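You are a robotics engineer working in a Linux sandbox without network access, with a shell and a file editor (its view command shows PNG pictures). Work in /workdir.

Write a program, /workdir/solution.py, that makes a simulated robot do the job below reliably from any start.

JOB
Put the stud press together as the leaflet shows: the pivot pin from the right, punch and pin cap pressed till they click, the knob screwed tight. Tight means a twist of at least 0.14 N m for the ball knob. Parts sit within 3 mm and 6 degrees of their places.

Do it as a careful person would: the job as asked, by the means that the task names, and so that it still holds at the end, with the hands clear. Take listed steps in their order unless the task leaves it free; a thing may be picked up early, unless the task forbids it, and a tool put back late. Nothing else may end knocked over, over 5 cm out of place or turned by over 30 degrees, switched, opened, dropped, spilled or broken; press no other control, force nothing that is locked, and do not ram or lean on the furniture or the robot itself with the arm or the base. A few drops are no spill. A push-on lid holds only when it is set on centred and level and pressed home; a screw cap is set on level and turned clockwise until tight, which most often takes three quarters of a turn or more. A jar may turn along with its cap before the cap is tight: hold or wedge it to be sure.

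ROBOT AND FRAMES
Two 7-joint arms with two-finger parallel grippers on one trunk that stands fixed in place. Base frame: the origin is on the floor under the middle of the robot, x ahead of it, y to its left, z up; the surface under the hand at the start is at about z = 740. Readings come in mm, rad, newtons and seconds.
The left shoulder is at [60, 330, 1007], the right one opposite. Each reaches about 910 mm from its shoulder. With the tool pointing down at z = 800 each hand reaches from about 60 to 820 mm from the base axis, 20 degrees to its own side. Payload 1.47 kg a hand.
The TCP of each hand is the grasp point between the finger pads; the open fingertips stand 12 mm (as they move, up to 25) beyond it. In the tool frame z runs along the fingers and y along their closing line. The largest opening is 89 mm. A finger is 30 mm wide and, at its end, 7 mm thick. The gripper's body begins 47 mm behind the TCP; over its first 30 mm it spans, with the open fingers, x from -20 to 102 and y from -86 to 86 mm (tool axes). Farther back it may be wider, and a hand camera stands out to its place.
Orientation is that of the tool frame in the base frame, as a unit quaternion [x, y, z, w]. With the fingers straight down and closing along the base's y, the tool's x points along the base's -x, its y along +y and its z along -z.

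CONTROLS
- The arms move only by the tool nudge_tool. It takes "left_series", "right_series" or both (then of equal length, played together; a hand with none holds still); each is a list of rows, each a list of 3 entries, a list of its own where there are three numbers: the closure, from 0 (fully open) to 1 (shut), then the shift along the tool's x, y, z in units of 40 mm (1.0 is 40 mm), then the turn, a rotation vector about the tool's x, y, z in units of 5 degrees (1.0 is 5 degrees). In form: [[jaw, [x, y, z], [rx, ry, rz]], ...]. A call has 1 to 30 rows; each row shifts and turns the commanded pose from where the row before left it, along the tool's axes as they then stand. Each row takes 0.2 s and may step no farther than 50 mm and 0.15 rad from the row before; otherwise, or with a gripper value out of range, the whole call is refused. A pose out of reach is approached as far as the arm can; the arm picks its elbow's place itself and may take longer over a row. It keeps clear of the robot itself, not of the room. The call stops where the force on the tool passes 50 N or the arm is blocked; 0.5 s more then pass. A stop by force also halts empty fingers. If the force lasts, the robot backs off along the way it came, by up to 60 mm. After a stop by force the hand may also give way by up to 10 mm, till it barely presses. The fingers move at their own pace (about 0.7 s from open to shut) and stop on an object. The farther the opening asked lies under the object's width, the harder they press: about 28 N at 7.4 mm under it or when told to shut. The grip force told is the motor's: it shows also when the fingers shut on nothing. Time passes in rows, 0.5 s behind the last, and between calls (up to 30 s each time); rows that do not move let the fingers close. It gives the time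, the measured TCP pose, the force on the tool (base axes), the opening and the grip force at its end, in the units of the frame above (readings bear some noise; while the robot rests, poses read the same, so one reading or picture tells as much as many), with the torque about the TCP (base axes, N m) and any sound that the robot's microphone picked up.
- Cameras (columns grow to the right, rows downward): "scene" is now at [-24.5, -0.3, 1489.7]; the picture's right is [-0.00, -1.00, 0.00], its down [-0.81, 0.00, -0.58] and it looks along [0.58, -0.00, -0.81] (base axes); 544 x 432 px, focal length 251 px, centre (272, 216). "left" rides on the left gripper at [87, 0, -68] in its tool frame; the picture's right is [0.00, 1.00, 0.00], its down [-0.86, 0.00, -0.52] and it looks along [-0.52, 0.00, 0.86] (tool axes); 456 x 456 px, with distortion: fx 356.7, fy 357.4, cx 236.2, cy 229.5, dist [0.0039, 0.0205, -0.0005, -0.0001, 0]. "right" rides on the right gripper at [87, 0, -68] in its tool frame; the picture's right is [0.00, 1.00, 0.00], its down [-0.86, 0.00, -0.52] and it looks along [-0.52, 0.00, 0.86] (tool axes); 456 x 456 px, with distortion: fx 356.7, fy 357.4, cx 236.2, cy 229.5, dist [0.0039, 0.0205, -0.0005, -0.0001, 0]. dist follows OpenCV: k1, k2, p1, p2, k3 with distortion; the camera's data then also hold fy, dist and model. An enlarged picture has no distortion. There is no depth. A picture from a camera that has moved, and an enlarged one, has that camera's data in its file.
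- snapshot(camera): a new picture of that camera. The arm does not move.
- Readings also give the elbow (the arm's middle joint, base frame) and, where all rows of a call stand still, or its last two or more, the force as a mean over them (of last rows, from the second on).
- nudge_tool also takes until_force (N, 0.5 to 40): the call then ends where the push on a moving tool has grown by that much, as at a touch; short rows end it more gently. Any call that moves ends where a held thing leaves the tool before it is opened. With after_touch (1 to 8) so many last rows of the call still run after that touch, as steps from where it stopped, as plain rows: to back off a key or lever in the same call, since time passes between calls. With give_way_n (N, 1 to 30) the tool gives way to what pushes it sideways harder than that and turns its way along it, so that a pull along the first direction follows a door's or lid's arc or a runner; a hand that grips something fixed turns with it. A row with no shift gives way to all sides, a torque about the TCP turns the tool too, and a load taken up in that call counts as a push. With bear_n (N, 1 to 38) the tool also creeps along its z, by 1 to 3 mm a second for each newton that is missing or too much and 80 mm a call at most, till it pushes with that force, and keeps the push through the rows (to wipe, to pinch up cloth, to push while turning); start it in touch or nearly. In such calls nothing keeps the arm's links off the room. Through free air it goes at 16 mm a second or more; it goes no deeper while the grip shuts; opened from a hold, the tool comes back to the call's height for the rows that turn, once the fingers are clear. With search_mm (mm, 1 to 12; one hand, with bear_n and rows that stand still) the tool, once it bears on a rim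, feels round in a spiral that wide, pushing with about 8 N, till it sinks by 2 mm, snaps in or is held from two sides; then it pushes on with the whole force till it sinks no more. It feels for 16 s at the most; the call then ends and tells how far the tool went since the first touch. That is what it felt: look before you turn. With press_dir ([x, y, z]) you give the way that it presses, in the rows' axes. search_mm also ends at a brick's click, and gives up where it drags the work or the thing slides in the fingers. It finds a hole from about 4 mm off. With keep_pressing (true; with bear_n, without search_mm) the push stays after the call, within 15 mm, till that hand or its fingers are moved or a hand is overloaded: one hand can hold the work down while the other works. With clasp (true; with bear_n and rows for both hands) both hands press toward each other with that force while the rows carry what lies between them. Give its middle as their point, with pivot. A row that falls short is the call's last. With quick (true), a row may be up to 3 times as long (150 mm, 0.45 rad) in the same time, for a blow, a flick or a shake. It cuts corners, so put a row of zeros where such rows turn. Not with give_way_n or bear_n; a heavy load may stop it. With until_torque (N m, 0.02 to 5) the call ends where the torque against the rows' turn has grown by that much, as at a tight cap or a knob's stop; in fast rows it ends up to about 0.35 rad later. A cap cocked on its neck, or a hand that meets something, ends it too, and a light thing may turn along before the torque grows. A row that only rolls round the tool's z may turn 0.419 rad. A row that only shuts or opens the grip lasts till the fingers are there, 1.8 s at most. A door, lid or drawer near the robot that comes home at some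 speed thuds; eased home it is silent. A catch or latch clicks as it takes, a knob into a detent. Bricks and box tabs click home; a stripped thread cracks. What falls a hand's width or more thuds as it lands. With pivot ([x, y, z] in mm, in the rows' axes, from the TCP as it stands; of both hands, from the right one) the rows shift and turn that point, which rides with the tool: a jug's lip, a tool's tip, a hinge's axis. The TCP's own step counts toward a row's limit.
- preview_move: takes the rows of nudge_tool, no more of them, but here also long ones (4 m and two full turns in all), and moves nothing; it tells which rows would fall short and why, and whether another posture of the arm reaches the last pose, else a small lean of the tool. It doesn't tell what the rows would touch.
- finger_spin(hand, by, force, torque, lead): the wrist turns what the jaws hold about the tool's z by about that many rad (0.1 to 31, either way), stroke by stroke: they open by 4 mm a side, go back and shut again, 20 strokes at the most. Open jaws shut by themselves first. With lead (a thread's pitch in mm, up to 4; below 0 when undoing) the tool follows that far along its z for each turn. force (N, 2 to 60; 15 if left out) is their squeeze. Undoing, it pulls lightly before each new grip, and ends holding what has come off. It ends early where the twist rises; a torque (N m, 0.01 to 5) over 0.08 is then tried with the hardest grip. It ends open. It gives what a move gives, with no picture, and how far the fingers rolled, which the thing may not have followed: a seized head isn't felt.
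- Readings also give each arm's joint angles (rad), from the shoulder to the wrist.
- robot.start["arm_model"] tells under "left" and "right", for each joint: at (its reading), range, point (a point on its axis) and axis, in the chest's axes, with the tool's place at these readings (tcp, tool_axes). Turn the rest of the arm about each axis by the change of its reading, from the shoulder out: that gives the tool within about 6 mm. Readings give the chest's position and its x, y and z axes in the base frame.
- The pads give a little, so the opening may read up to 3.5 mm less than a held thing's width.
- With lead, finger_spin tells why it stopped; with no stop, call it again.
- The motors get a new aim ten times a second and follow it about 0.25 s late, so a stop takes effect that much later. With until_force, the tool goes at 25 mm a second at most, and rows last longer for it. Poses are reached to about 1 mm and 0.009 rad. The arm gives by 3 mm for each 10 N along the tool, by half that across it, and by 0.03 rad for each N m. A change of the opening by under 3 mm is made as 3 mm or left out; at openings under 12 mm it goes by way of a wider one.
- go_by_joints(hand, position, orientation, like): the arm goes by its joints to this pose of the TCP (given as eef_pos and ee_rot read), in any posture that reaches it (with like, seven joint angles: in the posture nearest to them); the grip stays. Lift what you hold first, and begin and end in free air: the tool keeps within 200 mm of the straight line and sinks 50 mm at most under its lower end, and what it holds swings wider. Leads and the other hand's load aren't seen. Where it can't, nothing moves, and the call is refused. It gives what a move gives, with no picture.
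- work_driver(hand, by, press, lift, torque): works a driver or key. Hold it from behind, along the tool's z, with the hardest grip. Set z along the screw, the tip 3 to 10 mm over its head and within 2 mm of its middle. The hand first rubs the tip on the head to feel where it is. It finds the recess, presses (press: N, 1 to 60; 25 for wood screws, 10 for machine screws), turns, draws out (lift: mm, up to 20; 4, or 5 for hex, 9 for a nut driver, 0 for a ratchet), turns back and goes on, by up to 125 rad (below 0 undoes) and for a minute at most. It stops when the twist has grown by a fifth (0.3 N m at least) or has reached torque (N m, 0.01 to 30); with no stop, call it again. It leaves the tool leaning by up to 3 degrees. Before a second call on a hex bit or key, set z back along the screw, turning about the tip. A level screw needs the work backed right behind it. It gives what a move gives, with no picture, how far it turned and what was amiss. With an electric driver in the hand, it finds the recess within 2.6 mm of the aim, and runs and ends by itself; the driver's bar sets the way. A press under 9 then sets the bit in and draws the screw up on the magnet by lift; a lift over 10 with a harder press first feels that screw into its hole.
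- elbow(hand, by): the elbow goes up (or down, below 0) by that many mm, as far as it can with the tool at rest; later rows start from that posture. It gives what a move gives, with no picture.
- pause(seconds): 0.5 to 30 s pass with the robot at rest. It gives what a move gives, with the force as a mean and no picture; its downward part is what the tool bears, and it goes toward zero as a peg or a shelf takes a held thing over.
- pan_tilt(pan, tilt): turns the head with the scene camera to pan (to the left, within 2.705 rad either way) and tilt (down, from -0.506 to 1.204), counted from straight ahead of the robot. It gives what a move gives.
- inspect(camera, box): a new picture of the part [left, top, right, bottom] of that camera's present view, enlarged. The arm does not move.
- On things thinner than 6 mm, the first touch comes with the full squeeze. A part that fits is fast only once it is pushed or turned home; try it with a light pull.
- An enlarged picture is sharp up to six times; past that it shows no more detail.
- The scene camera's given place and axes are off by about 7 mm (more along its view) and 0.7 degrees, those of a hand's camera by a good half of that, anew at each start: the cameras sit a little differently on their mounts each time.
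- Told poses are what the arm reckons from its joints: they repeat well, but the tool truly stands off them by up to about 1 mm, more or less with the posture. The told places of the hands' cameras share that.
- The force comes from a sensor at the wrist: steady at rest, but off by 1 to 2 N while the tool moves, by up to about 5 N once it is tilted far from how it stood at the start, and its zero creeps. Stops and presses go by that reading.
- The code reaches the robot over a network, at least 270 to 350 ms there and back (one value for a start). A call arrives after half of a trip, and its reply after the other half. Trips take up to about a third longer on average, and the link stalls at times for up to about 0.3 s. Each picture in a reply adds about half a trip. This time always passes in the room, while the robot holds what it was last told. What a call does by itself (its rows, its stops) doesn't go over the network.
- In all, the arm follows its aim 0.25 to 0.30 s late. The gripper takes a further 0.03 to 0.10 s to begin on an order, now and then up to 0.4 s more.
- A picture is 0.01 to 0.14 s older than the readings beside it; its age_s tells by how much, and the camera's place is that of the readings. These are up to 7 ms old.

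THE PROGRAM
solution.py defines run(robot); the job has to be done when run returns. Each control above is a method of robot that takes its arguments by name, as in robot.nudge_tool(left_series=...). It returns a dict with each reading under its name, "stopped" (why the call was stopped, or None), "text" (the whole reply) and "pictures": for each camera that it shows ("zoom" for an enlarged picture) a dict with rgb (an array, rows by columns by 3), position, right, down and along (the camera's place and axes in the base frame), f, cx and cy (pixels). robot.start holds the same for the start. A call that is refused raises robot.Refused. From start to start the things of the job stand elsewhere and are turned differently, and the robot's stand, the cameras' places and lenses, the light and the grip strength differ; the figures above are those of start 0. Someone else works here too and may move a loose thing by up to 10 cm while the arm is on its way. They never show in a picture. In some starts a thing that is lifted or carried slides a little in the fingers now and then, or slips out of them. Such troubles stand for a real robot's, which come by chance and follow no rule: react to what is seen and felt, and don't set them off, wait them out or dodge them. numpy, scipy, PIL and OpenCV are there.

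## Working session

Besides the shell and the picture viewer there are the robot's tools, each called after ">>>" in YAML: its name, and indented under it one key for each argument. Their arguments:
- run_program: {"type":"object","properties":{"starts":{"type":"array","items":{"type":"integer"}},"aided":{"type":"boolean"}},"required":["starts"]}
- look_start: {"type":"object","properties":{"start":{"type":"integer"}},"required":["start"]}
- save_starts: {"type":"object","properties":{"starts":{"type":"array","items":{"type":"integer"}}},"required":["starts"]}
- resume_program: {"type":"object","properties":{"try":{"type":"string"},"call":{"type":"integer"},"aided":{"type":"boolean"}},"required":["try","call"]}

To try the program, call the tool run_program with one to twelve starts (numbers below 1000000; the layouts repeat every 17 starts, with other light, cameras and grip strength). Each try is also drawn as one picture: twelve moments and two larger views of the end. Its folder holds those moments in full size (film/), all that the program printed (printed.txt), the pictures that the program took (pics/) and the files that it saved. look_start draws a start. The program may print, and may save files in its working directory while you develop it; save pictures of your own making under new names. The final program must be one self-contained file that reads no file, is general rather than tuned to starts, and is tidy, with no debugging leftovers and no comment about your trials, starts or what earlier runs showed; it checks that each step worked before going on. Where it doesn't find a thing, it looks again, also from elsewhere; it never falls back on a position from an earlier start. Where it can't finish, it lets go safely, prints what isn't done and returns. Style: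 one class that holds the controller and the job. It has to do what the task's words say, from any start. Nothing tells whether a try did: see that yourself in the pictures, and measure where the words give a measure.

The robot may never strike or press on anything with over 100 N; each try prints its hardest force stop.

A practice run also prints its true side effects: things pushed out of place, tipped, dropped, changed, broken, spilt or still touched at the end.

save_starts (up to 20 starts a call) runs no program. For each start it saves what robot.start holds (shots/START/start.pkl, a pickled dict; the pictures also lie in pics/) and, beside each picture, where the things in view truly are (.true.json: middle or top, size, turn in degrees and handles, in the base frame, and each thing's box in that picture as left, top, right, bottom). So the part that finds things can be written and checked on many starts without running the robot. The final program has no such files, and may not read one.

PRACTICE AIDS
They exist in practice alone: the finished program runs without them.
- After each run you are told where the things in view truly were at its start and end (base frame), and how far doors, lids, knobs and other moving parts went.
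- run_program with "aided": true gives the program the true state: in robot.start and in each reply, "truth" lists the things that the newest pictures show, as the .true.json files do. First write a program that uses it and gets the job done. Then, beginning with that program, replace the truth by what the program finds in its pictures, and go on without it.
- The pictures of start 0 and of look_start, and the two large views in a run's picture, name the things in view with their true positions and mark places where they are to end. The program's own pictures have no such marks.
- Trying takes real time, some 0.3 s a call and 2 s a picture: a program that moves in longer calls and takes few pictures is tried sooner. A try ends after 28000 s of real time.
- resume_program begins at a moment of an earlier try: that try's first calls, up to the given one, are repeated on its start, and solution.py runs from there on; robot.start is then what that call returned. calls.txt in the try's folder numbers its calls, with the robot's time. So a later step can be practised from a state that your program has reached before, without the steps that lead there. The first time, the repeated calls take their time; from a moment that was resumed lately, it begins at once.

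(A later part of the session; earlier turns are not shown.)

View /tmp/m.png

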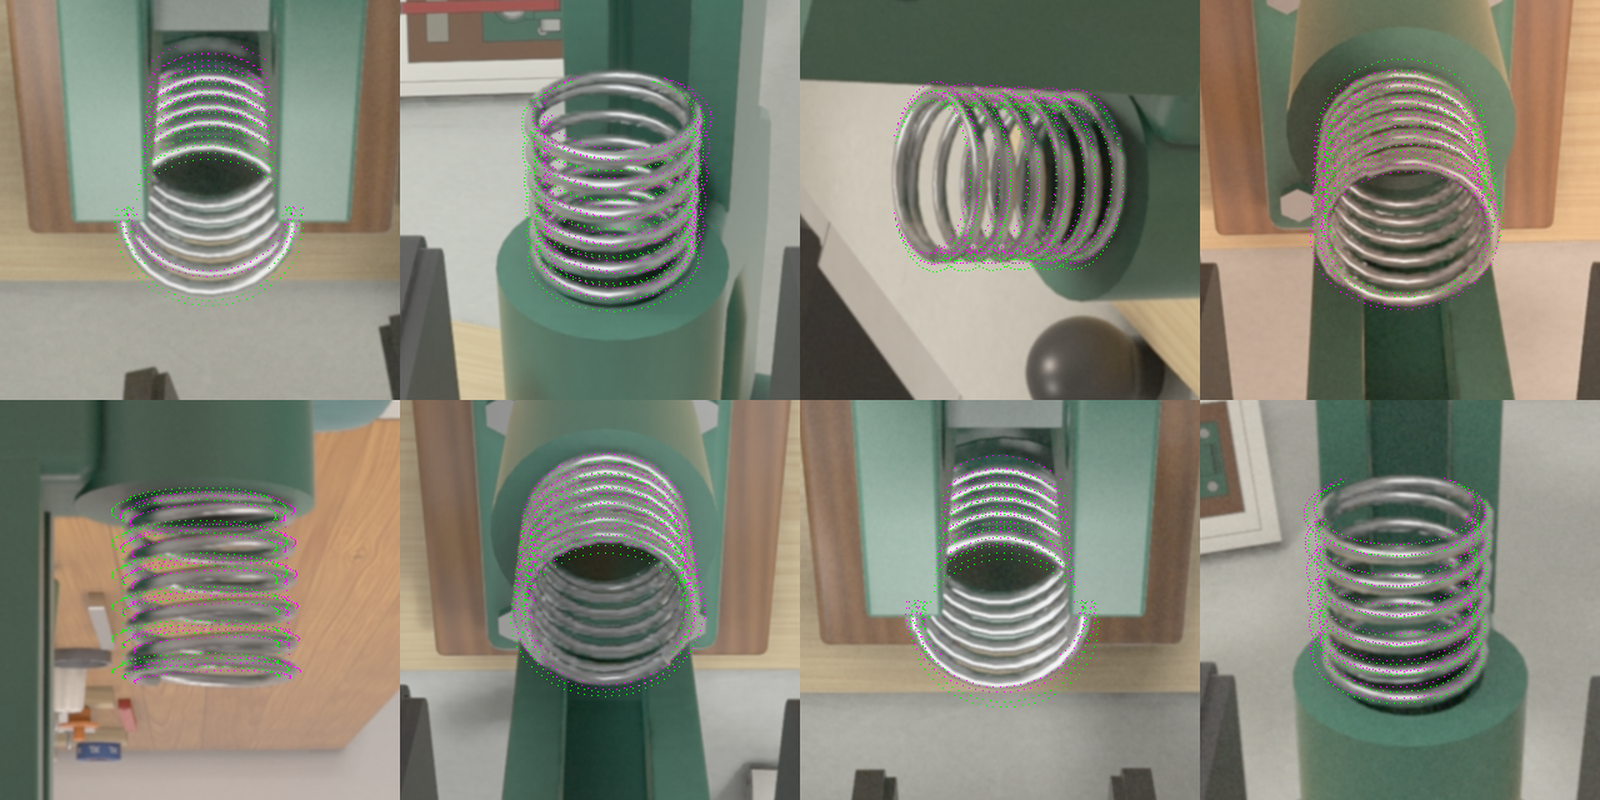

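```bash
cd /workdir && cmp solution.py solution_v3.py && wc -l src/*.py && cat src/d_job.py
```

```text
   422 src/a_geom.py
   356 src/b_arm.py
   467 src/c_eye.py
   599 src/d_job.py
     4 src/z_run.py
  1848 total

    # ------------------------------------------------------------ taking parts

    def best(self, hand, paths, things, widths, extra=0.0, tries=24):
        """Of some paths the one with the most room and the best posture, as a plan."""
        if not len(paths):
            return NO_PLAN
        paths = np.array(paths)
        gaps = np.min([self.hand_gap(paths.reshape(-1, 4, 4), width, things) for width in widths], axis=0)
        gaps = gaps.reshape(len(paths), -1)
        costs = np.maximum(10 - gaps, 0).mean(1) * 0.25 + np.where(gaps.min(1) > 0.4, extra, np.inf)
        order = [i for i in np.argsort(costs)[:tries] if np.isfinite(costs[i])]
        plans = [SimpleNamespace(cost=costs[i] + cost, path=paths[i], posture=posture, opening=max(widths))
                 for i, (cost, posture) in zip(order, self.postures(hand, paths[order], things) if order else [])]
        return min([NO_PLAN] + plans, key=lambda plan: plan.cost)

    def spins(self, name):
        """The turns about its axis after which a part looks the same."""
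        return [pose(turn=(0, 0, turn)) for turn in range(0, 360, 15 if name in ROUND else 360)]

    def sag(self, name, tool, grip):
        """A cost for the weight of the heavy ram swinging it about the line between the pads."""
        return (name == 'ram') * abs(np.cross(carry(grip, MIDDLES[name]) - (0, 0, 15), tool[2, :3])[1]) / 15

    def plan_pick(self, hand, name, grip, width, at=None, things=None, alone=False):
        """A way to a grip on a part; alone: as if the other arm were parked."""
        at = self.place(name) if at is None else at
        paths = [[at @ spin @ inv(grip) @ pose((0, 0, -back)) for back in (55, 25, 0)] for spin in self.spins(name)]
        things = things or self.room(hand, [name], alone and not self.held)
        costs = np.array([self.sag(name, path[-1], grip) for path in paths])
        plan = self.best(hand, paths, things, (width + SPARE, width), costs)
        if plan.path is None and not self.holder(name):  # in a tight spot the fingers open less
            plan = self.best(hand, paths, things, (width + SPARE / 2.5, width), costs + 6)
        return plan

    def plan_fit(self, hand, name, grip, width, alone=False):
        """A way to the part's place on which the hand's camera can see it."""
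        paths, blind, backs = [], [], (HOVER[name], min(HOVER[name], 0))
        mouth = carry(self.goals[name], UP * -5)
        for spin in self.spins(name)[::12 if name == 'knob' else 1]:  # jaws across the lever can centre it
            hover, home = (self.goals[name] @ pose((0, 0, -back)) @ spin @ inv(grip) for back in backs)
            paths.append([hover @ pose((0, 0, -45)), hover, home])
            blind.append(cover(mouth[None], (home @ CAMERA)[:3, 3], solids(FRAME, self.frame))[0])
        things = self.room(hand, [name] + ['ram'] * (name == 'punch'), alone)
        if name == 'punch':  # the other hand is to come down on the ram
            things += solids([lathe([(250, 130), (600, 130)], self.frame)])
        return self.best(hand, paths, things, (width + 8, width), 2.0 * np.sign(blind))

    def insist(self, planner, hand, name, grip, width):
        """A plan from a planner, whose search is random and so gets a few goes."""
        for _ in range(4):
            plan = planner(hand, name, grip, width)
            if plan.path is not None:
                return plan
        raise RuntimeError(f'the {hand} hand finds no room for the {name}')

    def lose(self, name, trouble):
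        """Gives a step up; the part has to be looked for again."""
        self.parts.pop(name, None)
        raise RuntimeError(trouble)

    def go_to(self, hand, name, plan):
        """Takes a hand to the start of a plan and looks at the part again; tells how far off it is."""
        self.open_to(hand, plan.opening)
        self.travel(hand, plan.path[0], plan.posture)
        before = self.place(name)
        if self.holder(name):
            self.measure(name, self.hands, (3, 1, 3), (2, 5, 2))
        elif name not in self.done:
            seen = self.measure(name, [hand], (3, 3, 0.6), (0.5, 0.5, 4)).max() > 0.1
            if not seen or norm((self.place(name) - before)[:3, 3]) > 20:
                self.lose(name, f'the {name} is no longer where it was')
        return self.place(name) @ inv(before)

    def pick(self, hand, name, grip, width):
        """Takes a part from where it lies, or from the other hand."""
        giver, plan = self.holder(name), self.insist(self.plan_pick, hand, name, grip, width)
        target = self.go_to(hand, name, plan) @ plan.path[-1]
        self.slide(hand, target @ pose((0, 0, -35)))
        if not self.slide(hand, target, until_force=7):
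            self.lose(name, f'the {hand} hand met something on its way to the {name}')
        self.open_to(hand, 0)
        if not -4 < self.width(hand) - width < 3:
            self.lose(name, f'the {hand} hand missed the {name}')
        if giver:
            self.let_go(giver)
        self.held[hand] = name, grip
        self.parts.pop(name)

    def let_go(self, hand, back=50):
        """Opens a hand and backs it off its part."""
        name, grip = self.held.pop(hand)
        self.parts[name] = self.tool(hand) @ grip
        self.open_to(hand, self.width(hand) + SPARE)
        self.slide(hand, self.tool(hand) @ pose((0, 0, -back)), 12)

    def pass_over(self, giver, grips):
        """Holds a part out and takes it with the other hand in one of these grips; tells if there was a way."""
        taker, (name, grip) = self.other(giver), self.held[giver]
        if taker in self.held:
            return False
        offers = [pose((-30, 0, height), (-SIDE[giver] * pitch, 0, 0)) @ pose(turn=(0, 180, 0)) @ pose(turn=UP * roll)
                  for pitch, height in [(90, 290), (50, 290), (10, 290)] + [(135, 370)] * (name == 'ram')
                  for roll in range(0, 360, 45)]
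        found = self.postures(giver, [[offer] for offer in offers], self.room(giver, alone=True))
        droop = [3 * (name == 'ram') * ((offer @ grip)[:2, 2] ** 2).sum() + self.sag(name, offer, grip)
                 for offer in offers]
        choices = []
        for i in np.argsort([cost + sag for (cost, _), sag in zip(found, droop)]):
            cost, posture = found[i]
            if np.isfinite(cost) and sum(np.isfinite(choice[0]) for choice in choices) < 6:
                things = self.room(taker, alone=True) + self.body(giver, posture, ARM_MARGIN)
                choices += [(cost + droop[i] + 0.3 * k
                             + self.plan_pick(taker, name, *new, offers[i] @ grip, things).cost, i, k)
                            for k, new in enumerate(grips)]
        cost, i, k = min(choices + [(np.inf, 0, 0)])
        if np.isfinite(cost):
            self.park(taker)
            self.travel(giver, offers[i], found[i][1])
            self.pick(taker, name, *grips[k])
        return np.isfinite(cost)

    def lay_down(self, hand, passes=2):
        """Sets what a hand holds on a free spot of the board or into its socket, if need be by the other hand."""
        (name, grip), things = self.held[hand], self.room(hand)
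        rests = self.resting(name, np.mgrid[-100:120:25, -150:220:25].reshape(2, -1).T, np.arange(0, 360, 30))
        points = carry(rests, skin(solids(SHAPES[name]), 12))
        room = distance(points + UP * 14, solids(BOARD[:1]) + [t for t in self.fixtures() if t[2][1] < 200], 40).min(1)
        stable = (rests[:, 2, 2] > 0.99) | (rests[:, 2, 2] < 0) | (name == 'lever')
        rests = rests[(room > 20) & stable & (abs(points[..., :2]).max(1) < (132, 240)).all(1)]
        tools = np.array([rest @ spin @ inv(grip) for rest in rests for spin in self.spins(name)]).reshape(-1, 4, 4)
        tools = list(self.rng.permutation(tools[tools[:, 2, 2] < -0.6])[:300])
        tools += [SOCKETS[name] @ spin @ inv(grip) for spin in self.spins(name) if name in SOCKETS]
        costs = np.array([norm(tool[:2, 3] + (60, 0)) / 100 + 3 * norm((tool @ grip)[:2, 2]) for tool in tools])
        paths = [[pose(UP * 55) @ tool, pose(UP * 5) @ tool] for tool in tools]
        plan = self.best(hand, paths, things, [self.width(hand) + SPARE], costs)
        if plan.path is None:
            if passes and self.pass_over(hand, ALL_GRIPS[name]):
                return self.lay_down(self.other(hand), passes - 1)
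            raise RuntimeError(f'no room to lay the {name} down')
        self.travel(hand, plan.path[0], plan.posture)
        self.push_in(hand, pose(UP * -5) @ plan.path[1], -UP, 3, 6)
        self.slide(hand, pose(UP * -90) @ self.tool(hand), 1.5, until_force=3)
        self.let_go(hand)

    def shove(self, name):
        """Pushes a part that no hand can take toward more room, with the shut fingers."""
        points = carry(self.parts[name], skin(solids(SHAPES[name]), 5))
        middle, floor = (points.min(0) + points.max(0)) / 2, points[:, 2].min()
        walls = [(kind, at, half) for kind, at, half in self.room('left', [name], True)
                 if at[2, 3] + abs(at[2, :3]) @ half > floor + 4]
        paths, costs = [], []
        for turn, length in itertools.product(range(0, 360, 15), (25, 50, 75, 100)):
            way, across = pose(turn=UP * turn)[:3, :2].T
            shifts = np.linspace(0, length, 8)[:, None] * way
            gaps = distance(points + shifts[:, None], walls).min(1)
            if gaps.min() < np.clip(gaps[0], -1, 3) - 1 or np.ptp(self.ground((middle + shifts)[:, :2])):
                continue
            rear = ((points[abs((points - middle) @ across) < 9] - middle) @ way).min()
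            end = middle[None] + shifts[-1]
            gain = distance(end, walls, 45)[0] / 5 + distance(end, solids(CASTING, self.frame), 150)[0] / 30
            for side, (camera, aside) in itertools.product((-1, 1), ((way, 0), (across, -11), (across, 11))):
                start = middle + way * (rear - 20) + across * aside + UP * (floor + 28 - middle[2])
                stroke = np.linspace(0, way * (length + 5), 4)
                paths.append([pointing(start + by, -UP, camera * side) for by in (UP * 55, *stroke)])
                costs.append(abs(aside) / 10 + length / 100 - gain)
        plans = {hand: self.best(hand, paths, self.room(hand, [name], True), [0], costs) for hand in self.hands}
        hand, plan = min(plans.items(), key=lambda pair: pair[1].cost)
        if plan.path is not None:
            self.park(self.other(hand))
            change = self.go_to(hand, name, plan)
            if self.slide(hand, change @ plan.path[1], until_force=5):
                self.slide(hand, change @ plan.path[-1], 4, until_force=6)

    def fitting_grips(self, name, hands):
        """The grips from which these hands can fit a part, as (cost, hand, grip)."""
        grips = HEAD_GRIPS[name][:1 if name == 'pin' else None]  # the hand on the lever leaves room for no other
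        ways = [(self.plan_fit(hand, name, *grip, True).cost + 0.8 * k, hand, grip)
                for hand in hands for k, grip in enumerate(grips)]
        return [way for way in ways if np.isfinite(way[0])]

    def easiest(self, name, ways):
        """Of some (cost, hand, grip) the hand and grip that take a part best; None if there's no room for any."""
        costs = [np.inf if hand in self.held else cost + self.plan_pick(hand, name, *grip, alone=True).cost
                 for cost, hand, grip in ways]
        return ways[np.argmin(costs)][1:] if np.isfinite(min(costs + [np.inf])) else None

    def take_up(self, name, fitting):
        """Lifts a loose part in one of the fitting grips, or else in a grip from which it can be passed on."""
        way = self.easiest(name, fitting)
        if not way and not self.held:
            costs = {hand: min([cost for cost, fitter, _ in fitting if fitter == hand] + [8]) for hand in self.hands}
            stems = [(costs[self.other(hand)], hand, grip) for hand in self.hands for grip in STEM_GRIPS.get(name, [])]
            heads = [(costs[hand] + 4, hand, grip) for hand in self.hands for grip in HEAD_GRIPS[name]]
            way = self.easiest(name, stems + heads)
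            if not way:
                self.shove(name)
        if not way:
            self.lose(name, f'no hand can take the {name}')
        hand, grip = way
        if not self.held:
            self.park(self.other(hand))
        self.pick(hand, name, *grip)
        if not self.slide(hand, pose(UP * 55) @ self.tool(hand), until_force=12):
            self.let_go(hand)
            self.lose(name, f'the {name} is stuck')

    def fetch(self, name, hands):
        """Gets a part into one of these hands so that it can be fitted; tells the hand."""
        fitting = self.fitting_grips(name, hands)
        if not fitting:
            raise RuntimeError(f'no room to fit the {name}')
        finals = {hand: [grip for _, fitter, grip in fitting if fitter == hand] for hand in self.hands}
        for turn in range(8):
            if not self.holder(name):
                self.take_up(name, fitting)
            hand = self.holder(name)
            grip = self.held[hand][1]
            final = any(angle(grip[:3, 2], wanted[:3, 2]) < 12 and norm(grip[:3, 3] - wanted[:3, 3]) < 12
                        for wanted, _ in finals[hand])
            if final and any(self.plan_fit(hand, name, grip, self.width(hand), True).cost < np.inf for _ in range(3)):
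                return hand
            if name == 'knob' or not (self.pass_over(hand, finals[self.other(hand)])
                                      or turn % 3 < 2 and self.pass_over(hand, ALL_GRIPS[name])):
                self.lay_down(hand)
        raise RuntimeError(f"the {name} can't be gripped the right way")

    # ------------------------------------------------------------ fitting parts

    def tool_for(self, name, back):
        """The tool's pose that holds a part so many mm before its place."""
        hand, goal = self.holder(name), self.goals[name] @ pose((0, 0, -back))
        return (realigned(self.place(name), goal) if name in ROUND else goal) @ inv(self.held[hand][1])

    def sits(self, name, short=0):
        """Whether a part is in its place, or in line and no more than so many mm short of it."""
        off = inv(self.goals[name]) @ self.place(name)
        off[2, 3] -= np.clip(off[2, 3], -short, 0)
        if name == 'knob':  # it goes along with the lever's side play
            off[1, 3] /= 3
        return norm(off[:3, 3]) < (3.5 if name == 'spring' else 2.7) and angle(off[:3, 2], UP) < 6

    def present(self, name, backs=(20, 0), focus=None):
        """Holds a part in line before its place, as the cameras see it from each distance back."""
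        hand = self.holder(name)
        helper, grip = self.other(hand), self.held[hand][1]
        if helper not in self.held:
            self.park(helper)
< truncated lines 256-293 >
...to farther the two hands take turns.
        """
        across = np.linalg.svd([axis])[2][1:]
        rim, middle, aside, tries = np.inf, np.zeros(3), np.zeros(3), 0
        while tries < 25:
            self.slide(hand, pose(aside + axis * 2.5) @ home, 1.5, until_force=force)
            short = (home[:3, 3] - self.tool(hand)[:3, 3]) @ axis
            if short < slack:
                return True
            if short < rim - 1.5:
                rim, middle, tries, rest = short, aside, 0, mate and self.tool(mate[0])
            tries += 1
            shift = pitch * np.sqrt(tries) * np.array([np.cos(2.4 * tries), np.sin(2.4 * tries)]) @ across
            shared = bool(mate) and mate[1] < rim < mate[3 - tries % 2]
            aside = middle + shift * (not shared)
            self.slide(hand, pose(aside - axis * (rim + 2)) @ home)
            if mate and mate[1] < rim < mate[3]:
                self.slide(mate[0], pose(shift * shared) @ rest)
        return False

    def seat(self, name, force=4, slack=1.5, **options):
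        """Pushes a part that is in line into its place."""
        hand, axis = self.holder(name), self.goals[name][:3, 2]
        if not self.push_in(hand, self.tool_for(name, 0), axis, force, slack, **options):
            raise RuntimeError(f"the {name} doesn't go in")

    def check(self, name, short=0):
        """Makes sure that the cameras see a part in its place; if they don't, one looks from close by."""
        for again in False, True:
            self.parts[name] = self.goals[name]
            if again:
                self.clear()
                self.follow_frame()
                hand = 'left' if name == 'cap' or 'right' in self.held else 'right'
                self.watch(hand, carry(self.goals[name], np.array(WATCHED[name], float)), name=name)
            seen = self.measure(name, self.plain, (1.5,) * 3, (2,) * 3).max() > 0.1
            if seen and self.sits(name, short):
                if name in ('spring', 'ram'):
                    self.parts[name] = self.goals[name]
                return
        if name in self.done:
            self.done.remove(name)
        if not seen:
            del self.parts[name]
        raise RuntimeError(f"the {name} isn't in its place")

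    def resists(self, hand, way):
        """Whether what a hand holds stands a light pull."""
        start = self.tool(hand)
        free = self.slide(hand, pose(way * 6) @ start, 1, until_force=3)
        self.slide(hand, start, 2)
        return not free

    def together(self, *rows):
        """Moves both hands at once through rows of {hand: shift}."""
        self.aim.clear()
        self.call('nudge_tool', **{
            hand + '_series': [[self.jaw[hand], (row[hand] @ self.tool(hand)[:3, :3] / 40).tolist(), [0, 0, 0]]
                               for row in rows] for hand in self.hands})

    def touch(self, hand, name):
        """Sets the shut fingertips on a part's head and takes the part as far home as it goes freely."""
        short = max((self.goals[name] - self.parts[name])[:3, 3] @ self.goals[name][:3, 2], 0)
        plan = self.insist(self.plan_pick, hand, name, grasp(0, 0, fingertip(0) - SHAPES[name][0][2][0, 0]), 0)
        self.open_to(hand, 0)
        self.travel(hand, plan.path[0], plan.posture)
        self.slide(hand, plan.path[-1] @ pose((0, 0, -8)))
        self.slide(hand, plan.path[-1] @ pose((0, 0, short + 3)), 1.5, until_force=2.5)

    # ------------------------------------------------------------ the leaflet's steps

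    def drop_in(self, name):
        """Sets the die, the spring or the ram into its place from above."""
        hand = self.fetch(name, self.hands)
        self.present(name)
        self.seat(name, slack=12 if name == 'ram' else 1.5, pitch=0.6)  # the ram's weight takes it home
        self.let_go(hand)
        self.check(name)

    def fit_punch(self, name):
        """One hand holds the punch under the lifted ram, the other sets the ram down on it, and both push."""
        if self.holder(name):  # a push in vain leaves it too deep between the pads
            self.pass_over(self.holder(name), STEM_GRIPS[name])
        hand = self.fetch(name, self.hands)
        helper = self.other(hand)
        self.present(name, (30,))
        self.pick(helper, 'ram', *HEAD_GRIPS['ram'][0])
        outside, raised, clicks = self.tool(hand), pose(UP * 19) @ self.tool(helper), self.clicks
        try:
            self.slide(helper, raised, 8)
            if not (self.slide(hand, self.tool_for(name, HOVER[name]), 6, until_force=6)
                    and self.push_in(helper, self.tool_for('ram', -HOVER[name]), -UP, 4, 3.5)):
                raise RuntimeError("the punch doesn't enter the ram")
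            # Pushed slowly the punch would slide in the pads, so the push is a brisk one with a run-up.
            self.together({hand: UP * -2, helper: UP * 7})
            self.together({hand: UP * 24, helper: UP * -30}, {hand: UP * -22, helper: UP * 18})
            if self.clicks == clicks:
                raise RuntimeError("the punch doesn't click")
            self.fast.add(name)
            self.let_go(hand, 30)
        except RuntimeError:
            self.slide(helper, raised, 8)
            self.slide(hand, outside)
            raise
        finally:
            if helper in self.held:
                self.slide(helper, self.tool_for('ram', -1), 4, until_force=4)
                self.let_go(helper)
            self.parts['ram'] = self.goals['ram']
        self.check(name)

    def fit_lever(self, name):
        """The left hand slides the lever lengthwise into the fork and holds it while the right one sets the pin."""
        if self.plan_pick('right', 'pin', *HEAD_GRIPS['pin'][0]).path is None:  # it goes back into its socket first
            for hand in list(self.held):
                self.lay_down(hand)
            self.lay_down(self.fetch('pin', ['right']))
        hand, focus = self.fetch(name, ['left']), ((20, 0, 0), 60)
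        self.present(name, focus=focus)
        for shift in (-33, 0, 30), (-33, 0, 3):
            self.slide(hand, pose(shift) @ self.tool_for(name, 0), 10)
        self.measure(name, self.plain, (1.5, 0.5, 1.5), (0.5, 2.5, 0.5), focus)
        if not self.push_in(hand, pose((-2.5, 0, 3)) @ self.tool_for(name, 0), self.frame[:3, 0], 2.5, 2.5, 0.4):
            raise RuntimeError("the lever doesn't go into the fork")
        for _ in range(3):
            self.measure(name, self.plain, (0.5, 0.3, 1), (0.5, 2, 0.3), focus)
            self.slide(hand, self.tool_for(name, 0), 1)
            self.fetch('pin', ['right'])
            self.present('pin', (4, 0))
            self.feel_depth('pin')
            if (self.push_in('right', self.tool_for('pin', 0), self.frame[:3, 1], 2.5, 1.5, 0.35, (hand, 12, 26, 34))
                    and self.resists(hand, -self.frame[:3, 0])):
                break
            self.slide('right', self.tool_for('pin', HOVER['pin'] + 20), 5)
        else:
            raise RuntimeError("the pin doesn't go in")
        self.fast.add(name)
        self.let_go('right')
        self.let_go(hand)
        self.check('pin', 5)
        self.check(name)

    def fit_cap(self, name):
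        """The left hand sets the cap on the pin's tip; then the fingertips of both hands squeeze the two."""
        placed = not self.holder(name) and self.sits(name, 4)
        if not placed:
            self.fetch(name, ['left'])
            self.present(name)
        self.touch('right', 'pin')
        if not placed:
            self.seat(name, 3, 3)
            self.let_go('left')
        self.touch('left', name)
        clicks, ways = self.clicks, {'left': -self.frame[:3, 1], 'right': self.frame[:3, 1]}
        rest = {hand: self.force(hand) for hand in ways}
        for push in range(6, 37, 5):
            self.together({hand: way * 0.45 * (push - (rest[hand] - self.force(hand)) @ way)  # 0.45 mm for each N
                           for hand, way in ways.items()})
            if self.clicks > clicks:
                break
        self.together(*[{hand: way * -15 for hand, way in ways.items()}] * 4)
        if self.clicks == clicks:
            raise RuntimeError("the cap doesn't click")
        self.fast.update([name, 'pin'])
        self.check(name)
        self.check('pin')

    def fit_knob(self, name):
        """Spins the knob down its stud, tries its twist, and leaves the lever in the middle of its play."""
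        if not self.holder(name) and norm((self.place(name) - self.goals[name])[:3, 3]) < 40:
            self.grip_again(name)
        else:
            self.fetch(name, self.hands)
            self.present(name)
            self.seat(name, 3, 10)
        hand = self.holder(name)
        self.park(self.other(hand))
        self.held.pop(hand)
        self.parts[name] = self.goals[name]
        aside = carry(inv(self.frame), self.goals[name][:3, 3])[1]
        self.goals[name] = pose(self.frame[:3, 1] * -aside) @ self.goals[name]
        ball = realigned(self.tool(hand), self.goals[name] @ inv(grasp(0, 0, 14, -22)))
        for _ in range(10):
            stop = self.call('finger_spin', hand=hand, by=8, force=20, torque=TWIST, lead=1.25)['stopped']
            self.aim[hand], self.jaw[hand] = None, 1 - self.width(hand) / 89
            self.slide(hand, self.unwound(hand, ball), 2)
            twist = self.twist(hand) if stop else 0
            if twist > TWIST - 0.03:
                break
        else:
            raise RuntimeError("the knob doesn't get tight")
        print(f'The knob stands a twist of {twist:.2f} N m.')
        self.fast.add(name)
        self.slide(hand, self.tool(hand) @ pose((0, 0, -50)))
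        self.check(name)

    def grip_again(self, name):
        """Takes hold of a part that is on its place but not yet fast."""
        way = self.easiest(name, self.fitting_grips(name, self.hands))
        if not way:
            self.lose(name, f'no hand can take the {name}')
        self.pick(way[0], name, *way[1])

    def unwound(self, hand, target):
        """A tool pose or its half turn, whichever leaves the wrist's last joint nearer the middle of its range."""
        joints, tool = self.joints(hand), self.tool(hand)
        axis = self.forward(hand, joints[None])[2][0, 6]
        targets = np.array([target, target @ pose(turn=UP * 180)])
        rolls = Rotation.from_matrix(targets[:, :3, :3] @ tool[:3, :3].T).as_rotvec() @ axis
        return targets[abs(joints[6] + rolls).argmin()]

    def twist(self, hand):
        """The torque that the knob stands when the fingers try to turn it on."""
        self.open_to(hand, 0)
        rest = np.array(self.stay(hand, 3)[hand + '_ft_torque'])
        for _ in range(24):
            self.nudge(hand, [[1, [0, 0, 0], [0, 0, 0.1]]] + [[1, [0, 0, 0], [0, 0, 0]]] * 2)
            torque = (self.read[hand + '_ft_torque'] - rest)[2]
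            if torque > TWIST:
                break
        self.open_to(hand, 48)
        return torque

    # ------------------------------------------------------------ the job

    def back_off(self, hand):
        """Takes a hand away from where a step went wrong; a part that is stuck in the press stays there."""
        if hand not in self.held:
            if self.jaw[hand] == 1:
                self.open_to(hand, self.width(hand) + SPARE)
            self.slide(hand, self.tool(hand) @ pose((0, 0, -45)), until_force=12)
            return
        name = self.held[hand][0]
        way, off = self.goals[name][:3, 2], self.place(name)[:3, 3] - self.goals[name][:3, 3]
        if norm(off) < HOVER[name] + 10:
            out = pose(way * -(HOVER[name] + 10 + off @ way)) @ self.tool(hand)
            if not self.slide(hand, out, 4, until_force=8):
                self.let_go(hand)

    def recover(self):
        """Backs both hands off, the one that came last first."""
        for hand in self.latest, self.other(self.latest):
            if not self.safely(self.back_off, hand):  # a part has slipped meanwhile
                self.safely(self.back_off, hand)

    def prepare(self, name):
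        """Looks where the press stands now, and frees the hands of all but this part."""
        self.clear()
        self.follow_frame()
        for hand in [hand for hand in self.held if self.held[hand][0] != name]:
            self.survey()
            self.lay_down(hand)
            self.clear()

    def is_in(self, name):
        """Whether a part has got into its place in an earlier attempt."""
        if name in self.fast:
            self.fast.remove(name)  # if the next check fails too, the part has to be looked for
            return True
        self.survey()
        return (name not in ('cap', 'knob') and not self.held and self.sits(name)
                and (name != 'lever' or self.sits('pin', 28)))

    def take_step(self, name):
        """Fits one part; one that is already in its place is only checked."""
        steps = {'die': self.drop_in, 'spring': self.drop_in, 'ram': self.drop_in, 'punch': self.fit_punch,
                 'lever': self.fit_lever, 'cap': self.fit_cap, 'knob': self.fit_knob}
        if self.is_in(name):
            self.check(name)
        else:
            steps[name](name)
        self.done += ['lever', 'pin'] if name == 'lever' else [name]

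    def assemble(self):
        """Takes the leaflet's steps in their order, each again where it fails."""
        failures, doubted = collections.Counter(), None
        while len(self.done) < len(SHAPES):
            name = next(name for name in SHAPES if name not in self.done) if self.ready else 'press'
            try:
                if name == 'press':
                    self.set_up()
                    continue
                self.prepare(name)
                if doubted:
                    part, doubted = doubted, None
                    self.check(part, 5)
                else:
                    self.take_step(name)
            except self.troubles as trouble:
                print(f'At the {name}: {trouble}.')
                failures[name] += 1
                doubted = 'spring' if name == 'ram' and 'spring' in self.done else None
                self.recover()
                if failures[name] > 7:
                    return

    def safely(self, action, *arguments):
        """Does some clearing up, as far as it goes; tells whether all went well."""
        try:
            action(*arguments)
        except self.troubles as trouble:
            print(f'While clearing up: {trouble}.')
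            return False
        return True

    def run(self):
        """Does the job, leaves the hands empty and clear, and tells the outcome."""
        self.assemble()
        self.searching = False
        for hand in list(self.held):
            self.safely(self.lay_down, hand)
        self.safely(self.clear)
        missing = [name for name in SHAPES if name not in self.done]
        print(f"Not fitted: {', '.join(missing)}." if missing else 'The stud press is put together.')
```

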